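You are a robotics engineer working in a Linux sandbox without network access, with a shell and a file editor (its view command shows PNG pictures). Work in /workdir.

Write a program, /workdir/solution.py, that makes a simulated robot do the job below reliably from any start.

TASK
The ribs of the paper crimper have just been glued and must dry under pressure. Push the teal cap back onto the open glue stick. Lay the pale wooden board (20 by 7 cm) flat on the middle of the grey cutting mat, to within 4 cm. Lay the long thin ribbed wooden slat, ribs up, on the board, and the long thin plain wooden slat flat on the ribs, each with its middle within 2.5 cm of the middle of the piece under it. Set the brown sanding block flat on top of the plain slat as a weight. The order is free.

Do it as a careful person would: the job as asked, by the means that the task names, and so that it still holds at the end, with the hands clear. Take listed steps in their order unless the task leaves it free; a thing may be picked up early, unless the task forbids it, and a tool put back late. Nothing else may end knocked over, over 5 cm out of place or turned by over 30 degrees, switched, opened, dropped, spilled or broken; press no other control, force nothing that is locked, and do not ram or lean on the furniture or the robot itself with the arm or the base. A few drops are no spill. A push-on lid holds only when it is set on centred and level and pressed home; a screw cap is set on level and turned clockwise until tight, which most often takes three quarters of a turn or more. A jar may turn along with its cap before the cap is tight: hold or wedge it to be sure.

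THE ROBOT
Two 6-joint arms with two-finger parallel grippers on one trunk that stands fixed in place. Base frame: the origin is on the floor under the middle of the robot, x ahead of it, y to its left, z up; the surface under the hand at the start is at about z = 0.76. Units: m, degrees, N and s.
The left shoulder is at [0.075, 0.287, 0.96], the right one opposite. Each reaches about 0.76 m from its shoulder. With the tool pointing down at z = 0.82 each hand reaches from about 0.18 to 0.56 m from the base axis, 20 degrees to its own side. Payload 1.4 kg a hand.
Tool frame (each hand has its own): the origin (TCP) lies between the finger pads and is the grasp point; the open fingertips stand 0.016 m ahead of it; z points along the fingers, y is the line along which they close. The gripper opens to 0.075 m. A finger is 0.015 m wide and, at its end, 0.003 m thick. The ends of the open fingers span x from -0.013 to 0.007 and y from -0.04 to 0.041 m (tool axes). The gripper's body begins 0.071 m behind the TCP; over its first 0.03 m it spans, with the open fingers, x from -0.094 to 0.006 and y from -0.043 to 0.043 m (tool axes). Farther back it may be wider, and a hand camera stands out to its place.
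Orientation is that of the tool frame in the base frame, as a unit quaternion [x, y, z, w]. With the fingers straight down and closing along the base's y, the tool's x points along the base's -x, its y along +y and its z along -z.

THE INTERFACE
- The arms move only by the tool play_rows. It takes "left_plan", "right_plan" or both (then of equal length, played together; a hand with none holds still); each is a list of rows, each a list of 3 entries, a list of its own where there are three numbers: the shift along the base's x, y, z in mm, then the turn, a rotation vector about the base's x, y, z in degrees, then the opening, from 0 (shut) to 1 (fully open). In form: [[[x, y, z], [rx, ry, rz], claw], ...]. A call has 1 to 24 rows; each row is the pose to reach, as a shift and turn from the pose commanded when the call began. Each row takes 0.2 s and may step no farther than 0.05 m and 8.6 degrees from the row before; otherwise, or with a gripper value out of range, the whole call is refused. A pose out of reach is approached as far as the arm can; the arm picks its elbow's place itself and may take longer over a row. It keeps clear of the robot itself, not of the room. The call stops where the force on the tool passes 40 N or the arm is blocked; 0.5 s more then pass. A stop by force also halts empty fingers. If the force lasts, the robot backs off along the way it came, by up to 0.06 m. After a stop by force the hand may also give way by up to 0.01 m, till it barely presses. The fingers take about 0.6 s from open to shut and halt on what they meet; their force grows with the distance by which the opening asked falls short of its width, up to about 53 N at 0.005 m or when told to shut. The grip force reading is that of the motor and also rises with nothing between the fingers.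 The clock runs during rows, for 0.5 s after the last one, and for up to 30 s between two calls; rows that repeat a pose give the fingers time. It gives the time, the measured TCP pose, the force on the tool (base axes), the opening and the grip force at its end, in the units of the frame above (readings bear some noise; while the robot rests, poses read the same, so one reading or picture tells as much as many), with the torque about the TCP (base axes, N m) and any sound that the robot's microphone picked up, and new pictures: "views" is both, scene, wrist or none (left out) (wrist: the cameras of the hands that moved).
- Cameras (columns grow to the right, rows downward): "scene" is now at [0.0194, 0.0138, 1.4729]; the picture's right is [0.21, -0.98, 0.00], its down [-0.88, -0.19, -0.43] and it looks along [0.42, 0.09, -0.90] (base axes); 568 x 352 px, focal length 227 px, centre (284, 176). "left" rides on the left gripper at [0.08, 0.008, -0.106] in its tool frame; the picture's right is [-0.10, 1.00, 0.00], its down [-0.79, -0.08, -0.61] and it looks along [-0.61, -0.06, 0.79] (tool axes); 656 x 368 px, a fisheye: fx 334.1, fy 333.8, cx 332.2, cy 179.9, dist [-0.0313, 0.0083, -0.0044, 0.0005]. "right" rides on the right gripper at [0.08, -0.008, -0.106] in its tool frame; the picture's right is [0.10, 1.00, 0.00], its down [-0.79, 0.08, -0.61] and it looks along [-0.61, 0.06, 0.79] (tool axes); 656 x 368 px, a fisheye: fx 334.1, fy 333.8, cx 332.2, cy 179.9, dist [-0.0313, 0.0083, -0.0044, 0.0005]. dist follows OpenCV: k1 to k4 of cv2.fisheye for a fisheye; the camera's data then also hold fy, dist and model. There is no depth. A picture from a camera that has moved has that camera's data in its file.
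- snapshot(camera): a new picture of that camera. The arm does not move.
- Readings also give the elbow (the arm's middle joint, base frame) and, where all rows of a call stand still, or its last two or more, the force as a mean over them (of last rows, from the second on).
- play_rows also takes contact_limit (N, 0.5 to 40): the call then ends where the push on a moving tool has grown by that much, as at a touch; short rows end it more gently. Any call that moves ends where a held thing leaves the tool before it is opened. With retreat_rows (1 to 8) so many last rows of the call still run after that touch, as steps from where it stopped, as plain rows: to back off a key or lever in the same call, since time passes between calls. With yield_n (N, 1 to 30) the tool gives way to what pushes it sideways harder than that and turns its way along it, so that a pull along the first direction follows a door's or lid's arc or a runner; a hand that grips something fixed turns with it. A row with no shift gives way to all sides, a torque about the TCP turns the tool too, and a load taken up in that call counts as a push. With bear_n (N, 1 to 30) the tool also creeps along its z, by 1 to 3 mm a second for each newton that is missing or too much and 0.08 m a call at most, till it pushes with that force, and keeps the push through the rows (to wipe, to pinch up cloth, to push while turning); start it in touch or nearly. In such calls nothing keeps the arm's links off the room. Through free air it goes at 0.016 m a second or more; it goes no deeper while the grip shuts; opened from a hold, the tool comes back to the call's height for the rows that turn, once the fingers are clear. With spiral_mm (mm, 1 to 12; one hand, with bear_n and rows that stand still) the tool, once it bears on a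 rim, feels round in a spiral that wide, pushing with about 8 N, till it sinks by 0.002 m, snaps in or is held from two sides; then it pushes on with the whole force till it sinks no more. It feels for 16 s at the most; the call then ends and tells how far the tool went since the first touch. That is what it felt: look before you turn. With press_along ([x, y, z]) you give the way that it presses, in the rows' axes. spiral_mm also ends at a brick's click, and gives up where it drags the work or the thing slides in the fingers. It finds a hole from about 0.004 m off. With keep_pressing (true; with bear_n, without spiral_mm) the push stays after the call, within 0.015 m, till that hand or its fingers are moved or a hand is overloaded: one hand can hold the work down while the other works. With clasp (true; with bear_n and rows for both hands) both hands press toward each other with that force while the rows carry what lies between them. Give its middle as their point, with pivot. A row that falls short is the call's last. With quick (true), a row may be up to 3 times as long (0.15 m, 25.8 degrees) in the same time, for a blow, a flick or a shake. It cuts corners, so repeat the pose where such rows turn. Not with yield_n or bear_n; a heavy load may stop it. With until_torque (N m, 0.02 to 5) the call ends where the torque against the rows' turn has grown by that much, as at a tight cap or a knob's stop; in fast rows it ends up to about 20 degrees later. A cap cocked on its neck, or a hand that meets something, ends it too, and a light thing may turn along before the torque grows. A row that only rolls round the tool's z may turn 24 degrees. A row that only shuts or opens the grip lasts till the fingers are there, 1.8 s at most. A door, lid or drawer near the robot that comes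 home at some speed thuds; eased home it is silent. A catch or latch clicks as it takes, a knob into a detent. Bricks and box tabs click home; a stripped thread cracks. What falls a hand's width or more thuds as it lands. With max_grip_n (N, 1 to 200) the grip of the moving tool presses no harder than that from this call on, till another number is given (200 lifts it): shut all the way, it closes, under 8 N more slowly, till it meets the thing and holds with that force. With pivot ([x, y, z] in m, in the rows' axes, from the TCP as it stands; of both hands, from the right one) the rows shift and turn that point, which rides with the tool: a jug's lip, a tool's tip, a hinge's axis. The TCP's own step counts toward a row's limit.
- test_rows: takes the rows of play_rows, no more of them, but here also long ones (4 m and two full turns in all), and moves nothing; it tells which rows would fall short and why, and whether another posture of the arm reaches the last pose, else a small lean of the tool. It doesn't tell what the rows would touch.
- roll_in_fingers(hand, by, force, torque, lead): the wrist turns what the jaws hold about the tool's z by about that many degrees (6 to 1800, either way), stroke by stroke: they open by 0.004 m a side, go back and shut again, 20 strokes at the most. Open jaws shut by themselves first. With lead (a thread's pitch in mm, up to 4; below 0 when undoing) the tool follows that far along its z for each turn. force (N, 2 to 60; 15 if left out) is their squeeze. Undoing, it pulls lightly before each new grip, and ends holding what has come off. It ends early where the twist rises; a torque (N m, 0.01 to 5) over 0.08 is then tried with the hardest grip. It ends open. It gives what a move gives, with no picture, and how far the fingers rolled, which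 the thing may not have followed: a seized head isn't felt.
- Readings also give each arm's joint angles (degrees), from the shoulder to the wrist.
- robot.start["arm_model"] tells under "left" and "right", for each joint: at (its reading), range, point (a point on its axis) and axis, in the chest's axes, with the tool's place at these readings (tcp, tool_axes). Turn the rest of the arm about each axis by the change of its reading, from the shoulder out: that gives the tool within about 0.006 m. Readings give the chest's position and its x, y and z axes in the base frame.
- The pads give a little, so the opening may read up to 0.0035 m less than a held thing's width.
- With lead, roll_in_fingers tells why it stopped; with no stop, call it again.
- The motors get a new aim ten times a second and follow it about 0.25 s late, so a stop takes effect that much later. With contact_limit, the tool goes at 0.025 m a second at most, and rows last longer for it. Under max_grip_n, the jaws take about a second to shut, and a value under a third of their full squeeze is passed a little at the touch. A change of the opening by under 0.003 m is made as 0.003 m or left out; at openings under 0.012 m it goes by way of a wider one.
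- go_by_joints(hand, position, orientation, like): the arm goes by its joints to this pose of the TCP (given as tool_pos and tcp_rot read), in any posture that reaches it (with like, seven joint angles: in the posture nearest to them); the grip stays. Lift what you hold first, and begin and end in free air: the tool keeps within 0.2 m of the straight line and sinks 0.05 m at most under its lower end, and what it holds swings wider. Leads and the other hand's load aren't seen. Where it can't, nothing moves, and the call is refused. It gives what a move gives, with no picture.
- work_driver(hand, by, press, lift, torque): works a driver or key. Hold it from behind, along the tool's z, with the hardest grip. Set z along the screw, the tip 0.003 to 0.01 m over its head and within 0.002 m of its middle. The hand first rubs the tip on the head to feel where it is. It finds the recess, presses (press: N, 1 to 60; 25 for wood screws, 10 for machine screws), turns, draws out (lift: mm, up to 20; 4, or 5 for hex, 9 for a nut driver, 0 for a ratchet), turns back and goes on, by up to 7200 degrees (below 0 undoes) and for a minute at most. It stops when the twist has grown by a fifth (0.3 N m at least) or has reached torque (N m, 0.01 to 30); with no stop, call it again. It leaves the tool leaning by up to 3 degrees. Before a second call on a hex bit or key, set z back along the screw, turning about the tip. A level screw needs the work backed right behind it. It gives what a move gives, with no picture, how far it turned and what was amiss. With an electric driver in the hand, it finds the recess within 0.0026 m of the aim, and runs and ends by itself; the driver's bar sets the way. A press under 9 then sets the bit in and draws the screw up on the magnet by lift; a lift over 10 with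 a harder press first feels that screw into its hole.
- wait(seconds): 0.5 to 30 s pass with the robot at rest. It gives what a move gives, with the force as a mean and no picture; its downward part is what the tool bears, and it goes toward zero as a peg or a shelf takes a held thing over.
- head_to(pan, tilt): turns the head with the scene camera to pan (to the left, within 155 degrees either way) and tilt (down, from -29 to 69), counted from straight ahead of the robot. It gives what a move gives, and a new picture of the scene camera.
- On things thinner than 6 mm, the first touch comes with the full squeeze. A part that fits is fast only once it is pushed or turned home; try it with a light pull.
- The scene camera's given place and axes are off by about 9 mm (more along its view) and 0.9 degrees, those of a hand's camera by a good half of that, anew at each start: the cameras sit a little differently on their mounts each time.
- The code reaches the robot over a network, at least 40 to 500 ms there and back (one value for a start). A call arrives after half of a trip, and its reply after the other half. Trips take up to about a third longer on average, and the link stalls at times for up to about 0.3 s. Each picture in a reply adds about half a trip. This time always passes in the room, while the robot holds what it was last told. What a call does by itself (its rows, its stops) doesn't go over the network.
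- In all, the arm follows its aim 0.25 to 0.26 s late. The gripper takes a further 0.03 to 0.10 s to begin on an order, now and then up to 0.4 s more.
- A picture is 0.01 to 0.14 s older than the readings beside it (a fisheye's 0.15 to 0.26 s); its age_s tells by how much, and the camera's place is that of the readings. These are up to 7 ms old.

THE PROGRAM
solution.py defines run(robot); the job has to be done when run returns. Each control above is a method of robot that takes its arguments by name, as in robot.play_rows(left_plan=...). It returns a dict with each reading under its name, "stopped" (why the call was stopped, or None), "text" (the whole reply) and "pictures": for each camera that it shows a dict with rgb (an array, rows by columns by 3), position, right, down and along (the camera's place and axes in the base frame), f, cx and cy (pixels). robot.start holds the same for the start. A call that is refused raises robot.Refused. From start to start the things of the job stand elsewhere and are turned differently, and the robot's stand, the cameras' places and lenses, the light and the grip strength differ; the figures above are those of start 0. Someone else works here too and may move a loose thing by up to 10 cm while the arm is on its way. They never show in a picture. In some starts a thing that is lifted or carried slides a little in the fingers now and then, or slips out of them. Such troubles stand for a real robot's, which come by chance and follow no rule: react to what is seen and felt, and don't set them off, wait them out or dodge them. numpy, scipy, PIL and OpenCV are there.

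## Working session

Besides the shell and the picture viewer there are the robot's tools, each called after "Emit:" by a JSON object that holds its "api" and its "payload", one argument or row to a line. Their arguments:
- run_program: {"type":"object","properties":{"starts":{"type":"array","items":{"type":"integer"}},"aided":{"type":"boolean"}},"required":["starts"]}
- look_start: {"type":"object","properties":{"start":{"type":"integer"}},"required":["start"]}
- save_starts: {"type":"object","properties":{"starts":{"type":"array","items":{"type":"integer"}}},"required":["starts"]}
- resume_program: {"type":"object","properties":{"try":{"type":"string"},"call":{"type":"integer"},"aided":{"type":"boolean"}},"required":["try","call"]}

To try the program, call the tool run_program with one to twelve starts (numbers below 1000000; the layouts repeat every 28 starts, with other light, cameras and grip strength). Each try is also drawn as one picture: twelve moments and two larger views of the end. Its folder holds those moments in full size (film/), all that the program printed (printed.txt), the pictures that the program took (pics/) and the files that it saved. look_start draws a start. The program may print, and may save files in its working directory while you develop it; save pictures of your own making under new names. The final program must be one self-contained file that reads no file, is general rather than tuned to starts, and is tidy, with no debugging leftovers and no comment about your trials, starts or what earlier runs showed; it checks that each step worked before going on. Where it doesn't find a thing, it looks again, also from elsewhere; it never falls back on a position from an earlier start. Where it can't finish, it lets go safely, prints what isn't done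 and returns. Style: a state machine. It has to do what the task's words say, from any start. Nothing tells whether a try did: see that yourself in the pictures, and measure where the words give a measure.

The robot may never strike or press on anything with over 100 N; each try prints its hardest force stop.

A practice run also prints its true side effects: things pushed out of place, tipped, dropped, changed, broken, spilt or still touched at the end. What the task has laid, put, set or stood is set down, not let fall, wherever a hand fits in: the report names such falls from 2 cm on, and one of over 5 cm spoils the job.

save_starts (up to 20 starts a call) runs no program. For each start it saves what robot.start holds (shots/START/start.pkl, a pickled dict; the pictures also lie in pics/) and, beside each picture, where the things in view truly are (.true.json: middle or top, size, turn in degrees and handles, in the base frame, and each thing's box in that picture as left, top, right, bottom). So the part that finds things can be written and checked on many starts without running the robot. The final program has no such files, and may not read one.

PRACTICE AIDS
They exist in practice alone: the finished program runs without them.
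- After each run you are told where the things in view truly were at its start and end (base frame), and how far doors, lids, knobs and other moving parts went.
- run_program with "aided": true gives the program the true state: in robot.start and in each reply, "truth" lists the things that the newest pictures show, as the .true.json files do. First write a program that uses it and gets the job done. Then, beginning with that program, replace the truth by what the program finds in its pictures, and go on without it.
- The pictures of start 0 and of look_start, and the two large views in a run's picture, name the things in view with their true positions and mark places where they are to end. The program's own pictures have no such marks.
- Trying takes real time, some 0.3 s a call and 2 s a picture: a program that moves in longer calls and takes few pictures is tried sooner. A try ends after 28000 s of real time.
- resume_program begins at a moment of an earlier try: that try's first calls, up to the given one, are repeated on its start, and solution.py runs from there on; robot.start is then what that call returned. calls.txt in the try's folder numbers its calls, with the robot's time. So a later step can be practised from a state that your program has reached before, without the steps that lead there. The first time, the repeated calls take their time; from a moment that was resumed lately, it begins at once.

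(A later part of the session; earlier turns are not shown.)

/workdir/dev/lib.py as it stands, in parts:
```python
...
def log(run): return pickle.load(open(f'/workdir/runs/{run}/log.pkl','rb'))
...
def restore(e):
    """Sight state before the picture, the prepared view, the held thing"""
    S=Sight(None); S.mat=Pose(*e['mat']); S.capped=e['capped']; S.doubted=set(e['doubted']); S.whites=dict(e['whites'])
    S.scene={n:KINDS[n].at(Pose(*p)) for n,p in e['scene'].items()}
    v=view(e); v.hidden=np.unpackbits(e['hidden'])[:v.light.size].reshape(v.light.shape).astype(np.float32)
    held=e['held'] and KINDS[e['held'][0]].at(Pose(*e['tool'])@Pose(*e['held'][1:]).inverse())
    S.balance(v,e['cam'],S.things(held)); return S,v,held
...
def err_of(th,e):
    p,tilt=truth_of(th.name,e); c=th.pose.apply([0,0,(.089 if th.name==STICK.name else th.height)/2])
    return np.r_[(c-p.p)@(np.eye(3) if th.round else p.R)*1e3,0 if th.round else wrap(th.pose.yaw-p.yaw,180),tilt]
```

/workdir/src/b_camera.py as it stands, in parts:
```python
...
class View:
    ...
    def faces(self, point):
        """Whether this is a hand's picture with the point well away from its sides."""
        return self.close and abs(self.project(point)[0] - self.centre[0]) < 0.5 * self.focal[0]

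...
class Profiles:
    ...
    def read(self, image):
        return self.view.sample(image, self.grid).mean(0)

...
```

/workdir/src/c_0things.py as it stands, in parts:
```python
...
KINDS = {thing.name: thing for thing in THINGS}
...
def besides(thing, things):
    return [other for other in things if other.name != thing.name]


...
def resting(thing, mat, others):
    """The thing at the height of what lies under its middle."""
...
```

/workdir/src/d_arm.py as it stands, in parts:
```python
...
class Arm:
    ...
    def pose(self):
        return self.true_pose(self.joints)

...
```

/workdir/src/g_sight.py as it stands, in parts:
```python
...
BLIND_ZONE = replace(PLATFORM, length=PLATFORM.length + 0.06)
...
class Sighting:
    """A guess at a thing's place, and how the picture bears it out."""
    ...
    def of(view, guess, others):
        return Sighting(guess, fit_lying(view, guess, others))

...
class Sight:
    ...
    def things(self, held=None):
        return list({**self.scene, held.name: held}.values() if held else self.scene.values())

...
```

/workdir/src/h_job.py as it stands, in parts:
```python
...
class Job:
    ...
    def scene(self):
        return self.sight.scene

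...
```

```bash
cd /workdir; cat dev/show.py; cat dev/one.py; python3 dev/show.py 2 1 - 038_start139:38,39,40,46,48,49
```

```text
import sys,pickle,cv2,numpy as np
# show.py cols scale crop(x0,y0,x1,y1|-) run:idx,idx ...
cols=int(sys.argv[1]); sc=float(sys.argv[2]); ims=[]
for spec in sys.argv[4:]:
  run,idx=spec.split(':'); L=pickle.load(open(f'/workdir/runs/{run}/log.pkl','rb'))
  for k in idx.split(','):
    e=L[int(k)]; im=cv2.imdecode(np.frombuffer(e['pic']['rgb'],np.uint8),1)
    big=np.zeros((368,656,3),np.uint8); big[:im.shape[0],:im.shape[1]]=im; im=big
    if sys.argv[3]!='-': x0,y0,x1,y1=map(int,sys.argv[3].split(',')); im=im[y0:y1,x0:x1]
    im=cv2.resize(im,None,fx=sc,fy=sc,interpolation=cv2.INTER_CUBIC if sc>1 else cv2.INTER_AREA); cv2.putText(im,f'{run[9:]}:{k} {e["tag"]}',(4,14),0,.5,(255,0,0),1); ims.append(im)
while len(ims)%cols: ims.append(ims[0]*0)
cv2.imwrite('/tmp/m.png',np.vstack([np.hstack(ims[i:i+cols]) for i in range(0,len(ims),cols)])[...,::-1])
# one.py run name k,k : verbose locate
exec(open('/workdir/dev/lib.py').read())
L=log(sys.argv[1]); ims=[]; _of=Sighting.of
def of(view,guess,others):
    r=_of(view,guess,others)
    if guess.name.startswith(sys.argv[2]):
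        first=not ims or ims[-1][0]!=k
        print(k,'kept' if first else 'cand','guess',err_of(guess,e).round(),'fit',err_of(r.thing,e).round(),r.fit.agreeing,r.fit.expected,'sup %.2f'%r.support,'clear',r.clear,'hue',has_its_hue(view,r.thing,others),'sd',(np.sqrt(np.diag(np.linalg.inv(r.fit.information+np.eye(3))))[:2]*1e3).round(1))
        if first: ims.append((k,big(e,1.5)))
        p=r.thing.pose; dots(ims[-1][1],view.project(p.apply(outline(guess,p.inverse().apply(view.pose.p))[0])),(255,0,0) if first else (0,0,255),1.5)
    return r
Sighting.of=staticmethod(of)
for k in map(int,sys.argv[3].split(',')):
    e=L[k]; S,v,held=restore(e); S.update(v,held); print('  ->',[(n,err_of(t,e).round()) for n,t in S.scene.items() if n.startswith(sys.argv[2])],S.missing())
save([i for _,i in ims],min(2,len(ims)))
```

View /tmp/m.png

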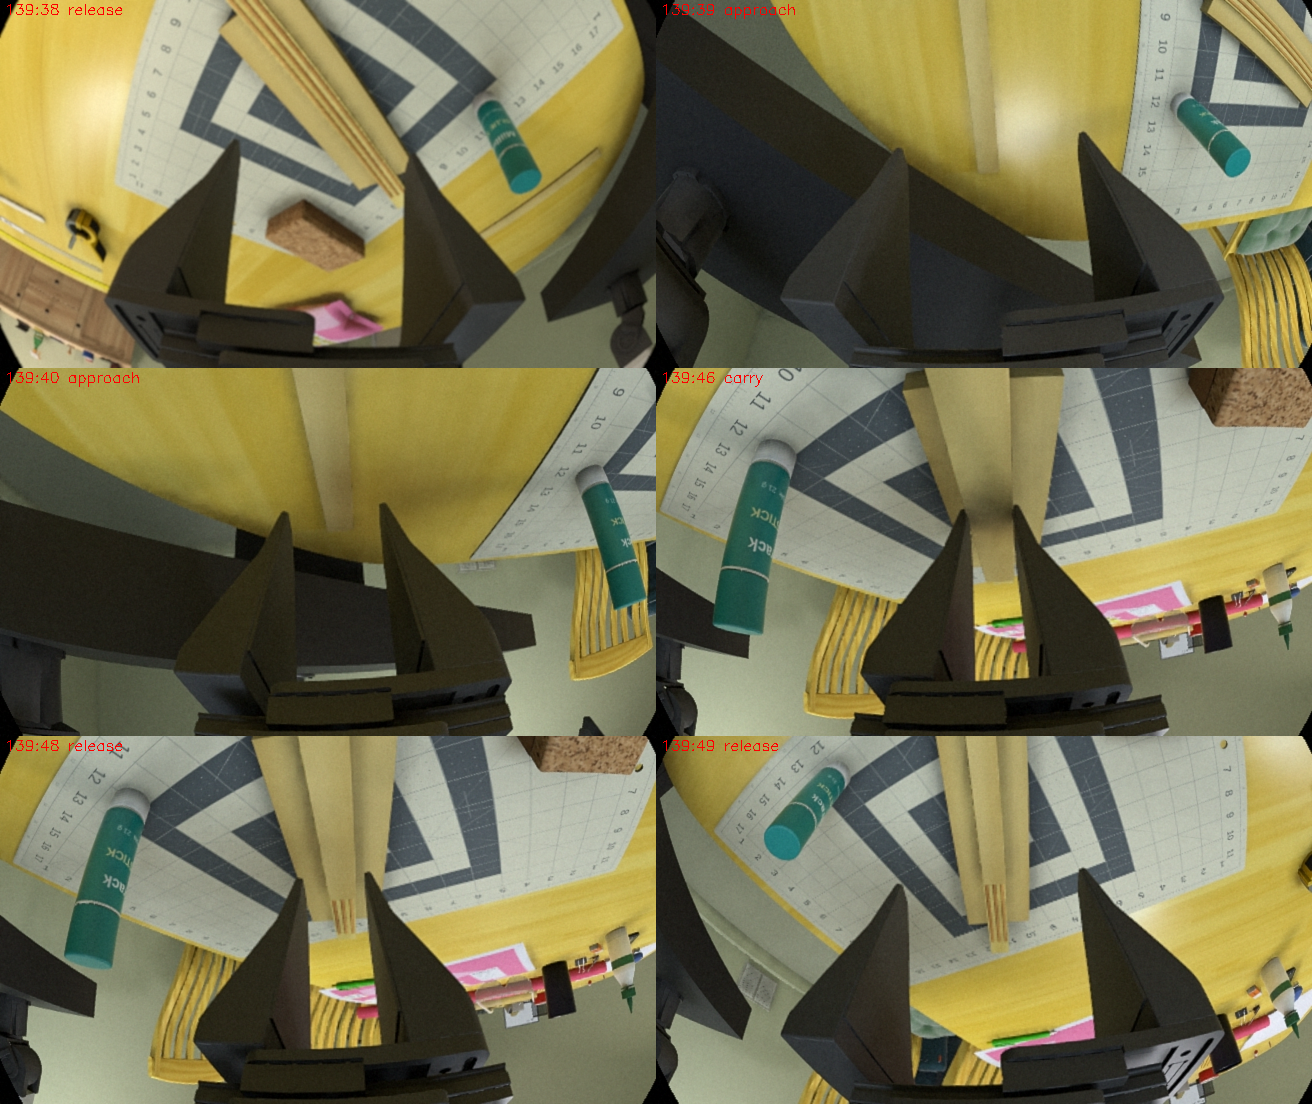

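```bash
cd /workdir; python3 dev/one.py 038_start139 plain 38,39,40,49,58 | cut -c1-200; cat src/b_camera.py | sed -n '95,219p'
```

```text
38 kept guess [ 1. -1. -1.  0.  0.] fit [ 1.  1. -1. -0.  0.] 24 41 sup 0.25 clear False hue True sd [888.9   3. ]
38 cand guess [-89.   2.  -1.  -0.   0.] fit [-89.   1.  -1.   0.   0.] 23 41 sup 0.18 clear False hue True sd [931.1   8.8]
38 cand guess [-29.   1.  -1.   0.   0.] fit [-29.   1.  -1.   0.   0.] 24 41 sup 0.25 clear False hue True sd [963.1   7.9]
38 cand guess [-49.   1.  -1.   0.   0.] fit [-49.  -0.  -1.   1.   0.] 33 42 sup 0.84 clear False hue True sd [882.4  13.2]
38 cand guess [-69.   1.  -1.   0.   0.] fit [-69.   1.  -1.  -0.   0.] 24 41 sup 0.25 clear False hue True sd [930.6   8.7]
38 cand guess [-89.   1.  -1.   0.   0.] fit [-89.   2.  -1.  -0.   0.] 25 42 sup 0.28 clear False hue True sd [886.6   1.2]
38 cand guess [-109.    1.   -1.    0.    0.] fit [-106.   -2.   -1.    1.    0.] 37 45 sup 1.02 clear True hue True sd [2.6 1.2]
38 cand guess [-129.    1.   -1.    0.    0.] fit [-128.    1.   -1.    0.    0.] 22 39 sup 0.18 clear False hue True sd [2.2 1.6]
38 cand guess [-149.    1.   -1.    0.    0.] fit [-144.    2.   -1.   -0.    0.] 19 34 sup 0.14 clear False hue True sd [1.8 1.7]
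38 cand guess [ 88. -18.  -1. -11.   0.] fit [ 88. -19.  -1. -11.   0.] 14 31 sup -0.11 clear False hue True sd [947.1   6.9]
38 cand guess [-128.  -16.   -1.   11.    0.] fit [-131.  -17.   -1.   11.    0.] 15 41 sup -0.39 clear False hue True sd [2.8 1.9]
  -> [('plain slat', array([-106.,   -2.,   -1.,    1.,    0.]))] []
39 kept guess [-106.   -2.   -1.    1.    0.] fit [-106.   -0.   -1.   -0.    0.] 30 31 sup 1.02 clear False hue True sd [999.1  15.3]
  -> [('plain slat', array([-106.,   -1.,   -1.,    0.,    0.]))] []
40 kept guess [-106.   -1.   -1.    0.    0.] fit [-106.   -0.   -1.   -0.    0.] 19 29 sup 0.32 clear False hue True sd [996.6  14.1]
40 cand guess [-145.    2.   -1.   -0.    0.] fit [-145.    1.   -1.   -1.    0.] 24 28 sup 0.70 clear False hue True sd [993.8   8.7]
40 cand guess [-85.  -0.  -1.  -1.   0.] fit [-85.   0.  -1.  -1.   0.] 25 28 sup 0.77 clear False hue True sd [994.3   2.5]
40 cand guess [-105.    0.   -1.   -1.    0.] fit [-105.   -0.   -1.   -0.    0.] 20 29 sup 0.39 clear False hue True sd [995.6   0.4]
40 cand guess [-125.    0.   -1.   -1.    0.] fit [-125.    1.   -1.   -1.    0.] 25 28 sup 0.77 clear False hue True sd [994.5   1.8]
40 cand guess [-145.    1.   -1.   -1.    0.] fit [-145.    0.   -1.   -0.    0.] 22 28 sup 0.56 clear False hue True sd [994.4   0.7]
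40 cand guess [-165.    1.   -1.   -1.    0.] fit [-165.    1.   -1.   -1.    0.] 22 29 sup 0.53 clear False hue False sd [995.2   3.5]
40 cand guess [-185.    1.   -1.   -1.    0.] fit [-185.    0.   -1.   -0.    0.] 17 24 sup 0.35 clear False hue False sd [995.2   1.4]
40 cand guess [-205.    1.   -1.   -1.    0.] fit [-205.    2.   -1.   -1.    0.] 14 19 sup 0.32 clear False hue True sd [998.8   3.5]
40 cand guess [-106.    0.   -1.   -1.    0.] fit [-106.   -0.   -1.   -0.    0.] 18 28 sup 0.28 clear False hue True sd [996.8   1. ]
40 cand guess [-142.   20.   -1.  -11.    0.] fit [-142.   19.   -1.  -12.    0.] 2 26 sup -0.77 clear False hue True sd [997.8  64.9]
40 cand guess [-148.  -16.   -1.    8.    0.] fit [-147.  -15.   -1.    9.    0.] 2 30 sup -0.91 clear False hue False sd [991.  75.]
  -> [('plain slat', array([-106.,   -1.,   -1.,   -0.,    0.]))] []
49 kept guess [-92.  -1.   0.  -0.   0.] fit [-97.  -1.   0.  -0.   0.] 17 17 sup 0.60 clear True hue True sd [1.3 0.3]
49 cand guess [-53.  11.  -5.  -3.   0.] fit [-55.  18.  -5.  -0.   0.] 0 0 sup 0.00 clear False hue True sd [1.7 0.5]
49 cand guess [-53. -19.  -5.   2.   0.] fit [-54. -20.  -5.   0.   0.] 0 0 sup 0.00 clear False hue True sd [1.7 0.5]
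49 cand guess [-209.   -6.    0.   -9.    0.] fit [-203.   -4.    0.   -9.    0.] 6 47 sup -1.23 clear False hue True sd [2.  0.6]
49 cand guess [ 13.  26. -17.   8.   0.] fit [ 13.  26. -17.   8.   0.] 0 0 sup 0.00 clear False hue True sd [1000. 1000.]
  -> [('plain slat', array([-94.,  -1.,   0.,  -0.,   0.]))] []
58 kept guess [-96.  -1.   0.  -0.   0.] fit [-100.    1.    0.   -0.    0.] 28 32 sup 0.84 clear True hue False sd [2.9 1.4]
  -> [('plain slat', array([-96.,  -1.,   0.,  -0.,   0.]))] []
    xs, ys = (step * np.arange(-round(half / step), round(half / step) + 1) for half in (half_x, half_y))
    x, y = np.meshgrid(xs, ys)
    return frame.apply(np.stack([x, y, np.zeros_like(x)], -1))


def image_normals(view, points, tangents, outward, pose=None):
    """Pixels of points on an edge, its normals in the picture, and pixels per mm along them."""
    pixels = view.project(points, pose)
    along = unit(view.project(points + 1e-3 * tangents, pose) - pixels)
    normals = np.stack([-along[:, 1], along[:, 0]], 1)
    scale = ((view.project(points + 1e-3 * outward, pose) - pixels) * normals).sum(1)
    return pixels, normals * np.where(scale < 0, -1, 1)[:, None], abs(scale)


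class Profiles:
    """Short scan lines across expected edges."""

    STEP = 0.5
    SPAN = 4

    def __init__(self, view, pixels, normals, radius):
        self.view = view
        offsets = np.arange(-radius - self.SPAN * self.STEP, radius + (self.SPAN + 0.5) * self.STEP, self.STEP)
        self.offsets = offsets[self.SPAN:-self.SPAN]
        line = pixels[:, None] + offsets[:, None] * normals[:, None]
        sideways = np.stack([-normals[:, 1], normals[:, 0]], 1)[:, None]
        self.grid = np.stack([line + k * sideways for k in (-1.5, 0, 1.5)])
        shown = view.shows(line)
        self.shown = self.at(shown, -4) & self.at(shown, 0) & self.at(shown, 4)

    def read(self, image):
        return self.view.sample(image, self.grid).mean(0)

    def at(self, values, shift):
        return values[:, self.SPAN + shift:values.shape[1] - self.SPAN + shift]

    def rise(self, values):
        return (self.at(values, 4) + self.at(values, 2) - self.at(values, -2) - self.at(values, -4)) / 2

    def dip(self, values):
        return np.minimum(self.at(values, 4), self.at(values, -4)) - self.at(values, 0)

    def peaks(self, response):
        """Whether each line has a peak, and how far along it that lies."""
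        response = np.where(self.shown, response, 0)
        best = np.clip(response.argmax(1), 1, response.shape[1] - 2)
        before, top, after = (response[np.arange(len(best)), best + k] for k in (-1, 0, 1))
        found = (top > 1) & (top >= np.maximum(before, after)) & (np.minimum(before, after) > 0)
        fine = np.clip((before - after) / (2 * np.minimum(before - 2 * top + after, -1e-6)), -0.5, 0.5)
        return found, self.offsets[best] + self.STEP * fine


@dataclass
class Marks:
    """Points on the edges that a picture should show."""

    pixels: callable      # from the state that is fitted
    normals: np.ndarray
    respond: callable     # from Profiles; 1 is the least response that counts
    weights: np.ndarray   # marks of less than half weight need not be found


@dataclass
class Fit:
    x: np.ndarray
    information: np.ndarray
    agreeing: int = 0
    expected: int = 0
    bonus: int = 0

    @property
    def share(self):
        return self.agreeing / max(self.expected, 1)

    @property
    def support(self):
        """Marks for it less marks against it."""
        return 2 * self.agreeing - self.expected


def best_step(scan, response, slope, prior, radius):
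    """The step of the state that puts most marks on edges, by a random search that narrows."""
    gain = np.where(scan.shown, np.clip(response - 0.5, 0, 1.5), 0.4)
    random, steps, width = np.random.default_rng(0), np.zeros((1, len(prior))), radius / 2
    while width > 0.7:
        size = 1 + 2 * round(width * 0.4 / scan.STEP)
        soft = uniform_filter1d(maximum_filter1d(gain, size, axis=1), size, axis=1)
        spread = np.linalg.cholesky(np.linalg.inv(prior / 2 + slope.T @ slope / len(slope) / width ** 2))
        tried = steps[:, None] + random.normal(size=(len(steps), 2000 // len(steps), len(prior))) @ spread.T
        steps = np.r_[steps, tried.reshape(-1, len(prior))]
        columns = np.rint((steps @ slope.T - scan.offsets[0]) / scan.STEP).astype(int)
        on_line = (columns >= 0) & (columns < soft.shape[1])
        scores = np.where(on_line, soft[np.arange(len(slope)), columns % soft.shape[1]], 0.2)
        scores = scores.sum(1) - len(slope) * 0.004 * ((steps @ prior) * steps).sum(1)
        steps, width = steps[np.argsort(-scores)[:16]], width / 1.7
    return steps[0]


def fit_edges(view, marks_at, covariance, steps, start=None, noise=1.5):
    """Finds the state, likely within `covariance` of zero, at which the marks lie on the picture's edges."""
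    prior = np.linalg.inv(covariance)
    x = np.zeros(len(prior)) if start is None else start
    for radius in (None, 4, 3, 2):
        marks = marks_at(x, radius)
        if len(marks.weights) < 6:
            return Fit(x, np.zeros_like(prior))
        pixels, slope = jacobian(marks.pixels, x, steps)
        slope = (slope * marks.normals[..., None]).sum(1)
        if radius is None:
            reach = np.clip(3.5 * np.sqrt(((slope @ covariance) * slope).sum(1)).mean(), 5, 40).round()
            scan = Profiles(view, pixels, marks.normals, 1.3 * reach // 1)
            x = x + best_step(scan, marks.respond(scan), slope, prior, reach)
            continue
        scan = Profiles(view, pixels, marks.normals, radius)
        found, offsets = scan.peaks(marks.respond(scan))
        miss = -offsets
        for cut in np.maximum(radius * np.array([1.0, 0.7, 0.5]), 1.3):
            weight = found * marks.weights * np.clip(1 - (miss / cut) ** 2, 0, 1) ** 2 / noise ** 2
            information = slope.T @ (slope * weight[:, None])
            step = -np.linalg.solve(information + prior, slope.T @ (weight * miss) + prior @ x)
            x, miss = x + step, miss + slope @ step
    counted, hit = (marks.weights >= 0.5) & scan.shown[:, len(scan.offsets) // 2], found & (abs(miss) < 1.5)
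    return Fit(x, information, int((counted & hit).sum()), int(counted.sum()), int((hit & ~counted).sum()))
```

View /tmp/m.png

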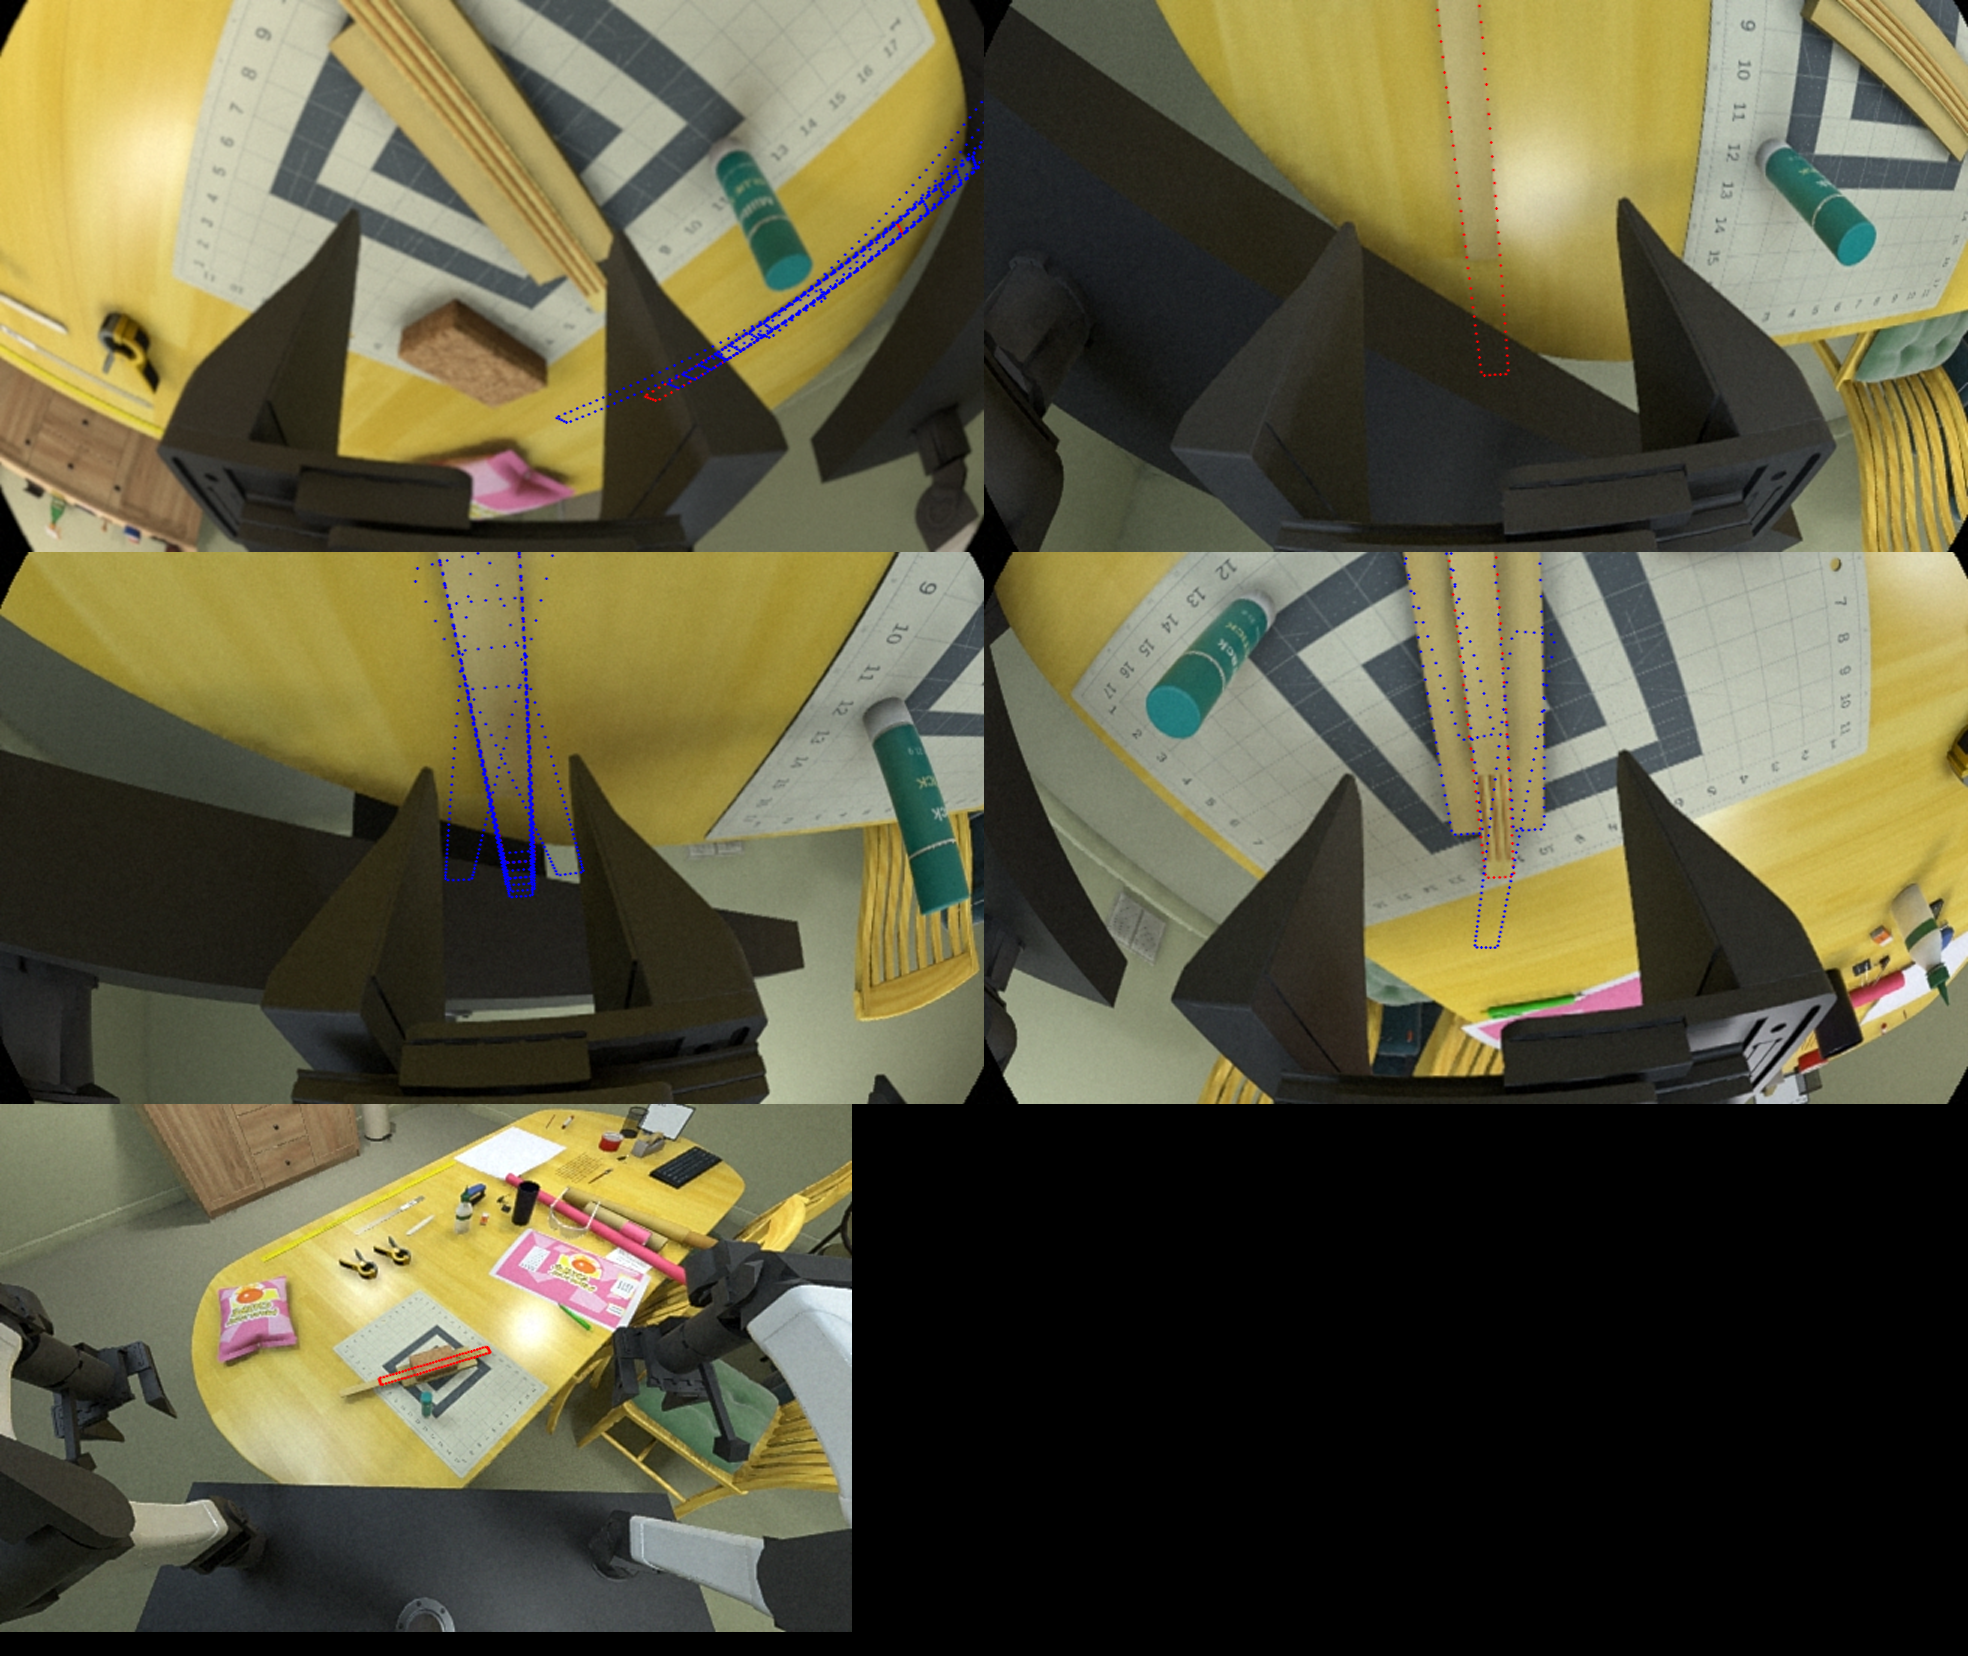

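```bash
cd /workdir; sed -n 1,94p src/b_camera.py; cat > dev/t_ends.py <<'E'
exec(open('/workdir/dev/lib.py').read())
for run in sys.argv[1:]:
    L=log(run); out=[]
    txt=open(f'/workdir/runs/{run}/out.txt').read().splitlines(); cur=None
    for line in txt:
        if line.startswith('=='): cur='ribbed slat' if 'ribbed' in line else 'plain slat' if 'plain' in line else None; out.append('|'+cur[0]) if cur else 0
        elif cur and ' appro ' in line:
            k=int(line.split()[1]); e=L[k]; S,v,held=restore(e); kind=KINDS[cur]
            others=[BLIND_ZONE,*besides(kind,S.things())]; last=resting(S.scene[cur],S.mat,others); s=Sighting.of(v,last,others)
            out.append(f'{k}:{"W" if v.faces(last.pose.p) else "-"}{"E" if s.shows_end else "-"} {s.fit.share:.2f} {err_of(s.thing,e)[0]:.0f};')
    print(run,*out,flush=True)
E
python3 dev/t_ends.py $(cd runs; ls -d 038_* 032_*)
```

```text
# ---------------------------------------------------------------- pictures

class View:
    """One picture with its lens and its camera's pose."""

    def __init__(self, picture):
        axes = np.array([picture["right"], picture["down"], picture["along"]]).T
        self.pose = Pose(np.array(picture["position"], float), Rotation.from_matrix(axes).as_matrix())
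        self.focal = np.array([picture["f"], picture.get("fy", picture["f"])], float)
        self.centre = np.array([picture["cx"], picture["cy"]], float) - 0.5
        self.fisheye = picture.get("dist")
        self.close = self.fisheye is not None
        self.rgb = cv2.GaussianBlur(np.asarray(picture["rgb"], np.float32), (0, 0), 0.6)
        red, green, blue = cv2.split(self.rgb)
        self.light = (red + green + blue) / 3
        self.yellow = (red + green - 2 * blue) / (red + green + 20)
        self.hidden = np.zeros(self.light.shape, np.float32)

    def balance(self, white):
        """Reckons the pixels' hues against the colour in which the mat's ground appears.

        Overexposed pixels are warmer than they read.
        """
        red, green, blue = cv2.split(self.rgb * (white.mean() / white).astype(np.float32) + 8)
        redness, blueness, clipped = np.log(red / green), np.log(blue / green), self.rgb > 252
        self.red = np.maximum(redness + 0.27 * blueness, np.where(clipped[..., 0], 0, -0.4), dtype=np.float32)
        self.blue = np.where(clipped[..., 1], np.minimum(blueness, np.maximum(1.6 * blueness, -0.3)), blueness)
        self.contrasts = cv2.merge([self.light, 2.0 * (red - green), 1.5 * (blue - green)])
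        self.likenesses = {}

    def likeness(self, hue):
        if hue not in self.likenesses:
            red, red_spread, blue, blue_spread = hue
            distance = np.hypot((self.red - red) / red_spread, (self.blue - blue) / blue_spread)
            self.likenesses[hue] = np.clip(2 - distance, 0, 1)
        return self.likenesses[hue]

    def _distort(self, angle):
        k, square = self.fisheye, angle * angle
        return 1 + square * (k[0] + square * (k[1] + square * (k[2] + square * k[3])))

    def project(self, points, pose=None):
        pose = pose or self.pose
        local = (np.asarray(points) - pose.p) @ pose.R
        if self.fisheye is None:
            return local[..., :2] / np.maximum(local[..., 2:], 1e-3) * self.focal + self.centre
        radius = np.hypot(local[..., 0], local[..., 1]) + 1e-12
        angle = np.minimum(np.arctan2(radius, local[..., 2]), 1.6)
        return local[..., :2] * (angle * self._distort(angle) / radius)[..., None] * self.focal + self.centre

    def rays(self, pixels):
        flat = (np.asarray(pixels, float) - self.centre) / self.focal
        if self.fisheye is None:
            return unit(np.concatenate([flat, np.ones_like(flat[..., :1])], -1)) @ self.pose.R.T
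        radius = np.linalg.norm(flat, axis=-1, keepdims=True) + 1e-12
        angle = radius
        for _ in range(5):
            angle = radius / self._distort(angle)
        return np.concatenate([flat * np.sin(angle) / radius, np.cos(angle)], -1) @ self.pose.R.T

    def grain(self, point):
        """Metres that a pixel spans at this point."""
        return norm(point - self.pose.p) / self.focal[0]

    def faces(self, point):
        """Whether this is a hand's picture with the point well away from its sides."""
        return self.close and abs(self.project(point)[0] - self.centre[0]) < 0.5 * self.focal[0]

    def at_height(self, pixels, z):
        """Where the pixels' rays meet a level plane."""
        rays = self.rays(pixels)
        return self.pose.p + rays * ((z - self.pose.p[2]) / np.minimum(rays[..., 2:], -1e-3))

    def sample(self, image, pixels, outside=0.0):
        shape = pixels.shape[:-1]
        count = int(np.prod(shape))
        grid = np.zeros((max(1, -(-count // 1024)) * 1024, 2), np.float32)
        grid[:count] = pixels.reshape(-1, 2)
        values = cv2.remap(image, grid.reshape(-1, 1024, 2), None, cv2.INTER_LINEAR,
                           borderMode=cv2.BORDER_CONSTANT, borderValue=(outside,) * 4)
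        return values.reshape((-1,) + image.shape[2:])[:count].reshape(shape + image.shape[2:])

    def shows(self, pixels):
        return self.sample(self.hidden, pixels, outside=1.0) < 0.01

    def hide(self, outline, margin):
        """Marks the convex hull of these pixels as covered."""
        hull = cv2.convexHull(np.clip(outline, -3000, 3000).round().astype(np.int32))
        cv2.fillConvexPoly(self.hidden, hull, 1.0)
        cv2.polylines(self.hidden, [hull], True, 1.0, 2 * margin)


def plane_grid(frame, half_x, half_y, step):
    """Points of a frame's xy plane; columns run along its x, rows along its y."""
032_start108 |r 24:WE 1.00 -1; 25:WE 1.00 -0; |p 33:WE 0.89 -1; 34:WE 0.83 0;
032_start114 |r 25:WE 0.97 -1; 26:WE 1.00 -0; |p 34:WE 0.82 2; 35:WE 0.90 3;
032_start115 |r 22:WE 0.90 0; 23:WE 0.86 -0; |p 32:WE 0.89 1; 33:WE 0.93 0;
032_start116 |r 21:WE 1.00 0; 22:W- 0.00 -17; |r 23:WE 1.00 1; 24:W- 1.00 2; |p 33:WE 0.81 -3; 34:WE 0.82 -3;
032_start117 |r 22:WE 1.00 -1; 23:WE 1.00 1; |p 32:W- 0.84 2; 33:W- 0.85 2;
032_start118 |r 25:WE 1.00 0; 26:WE 1.00 0; |p 35:WE 0.87 0; 36:WE 0.91 0;
032_start119 |r 23:WE 1.00 -1; 24:W- 1.00 -1; |p 33:WE 0.94 -1; 34:WE 0.88 -1;
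032_start120 |r 35:WE 0.96 1; 36:W- 1.00 1; |r 38:WE 1.00 1; 39:WE 1.00 2; |p 49:WE 0.88 -0; 50:WE 0.90 -0;
032_start121 |r 25:WE 0.97 -0; 26:WE 0.94 -0; |p 35:WE 0.93 1; 36:WE 0.86 1;
032_start122 |r 20:WE 1.00 0; 21:W- 1.00 0; |r 38:WE 0.99 0; 39:WE 1.00 0; |p 47:WE 0.90 -0; 48:WE 0.91 0;
032_start123 |r 20:WE 1.00 0; 21:WE 1.00 0; |p 30:WE 0.94 -0; 31:WE 0.90 0;
032_start124 |r 29:WE 1.00 -0; 30:W- 1.00 -0; |p 38:WE 0.88 -1; 39:WE 0.88 1;
038_start137 |r 28:WE 1.00 1; 29:WE 0.98 -0; |p 38:WE 0.93 2; 39:WE 0.97 3;
038_start138 |r 22:WE 1.00 0; 23:W- 1.00 0; |p 32:WE 0.86 -2; 33:WE 0.83 -2;
038_start139 |r 29:WE 1.00 1; 30:WE 1.00 4; |p 39:W- 0.97 -106; 40:W- 0.66 -106;
038_start140 |r 28:WE 0.96 -0; 29:WE 0.97 -1; |p 37:WE 0.95 -2; 38:WE 0.93 -0;
038_start141 |r 21:WE 0.99 1; 22:WE 1.00 1; |p 30:WE 0.80 1; 31:WE 0.88 1;
038_start142 |r 25:WE 1.00 0; 26:WE 1.00 0; |p 34:WE 0.88 2; 35:WE 0.89 2;
038_start143 |r 21:WE 1.00 1; 22:WE 1.00 1; |p 31:WE 0.89 0; 32:WE 0.86 0;
038_start144 |r 21:WE 0.99 1; 22:WE 1.00 1; |p 30:WE 0.89 -3; 31:WE 0.72 -3;
038_start155 |r 20:WE 0.79 1; |r 21:WE 0.95 1; 22:W- 0.00 64; |r 23:W- 0.78 64; |r 24:WE 0.97 2; 25:W- 1.00 1; |p 33:WE 0.90 1; 34:W- 0.89 1;
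038_start156 |r 19:WE 1.00 -0; 20:WE 1.00 -0; |r 22:WE 0.99 1; 23:WE 0.96 0; |p 31:WE 0.87 4; 32:WE 0.93 1;
038_start162 |r 20:WE 0.83 1; 21:WE 0.98 1; |p 29:WE 0.93 -0; 30:WE 0.85 -0;
038_start164 |r 20:WE 1.00 -1; 21:WE 0.98 -1; |p 29:WE 0.90 -1; 30:WE 0.91 1;
```

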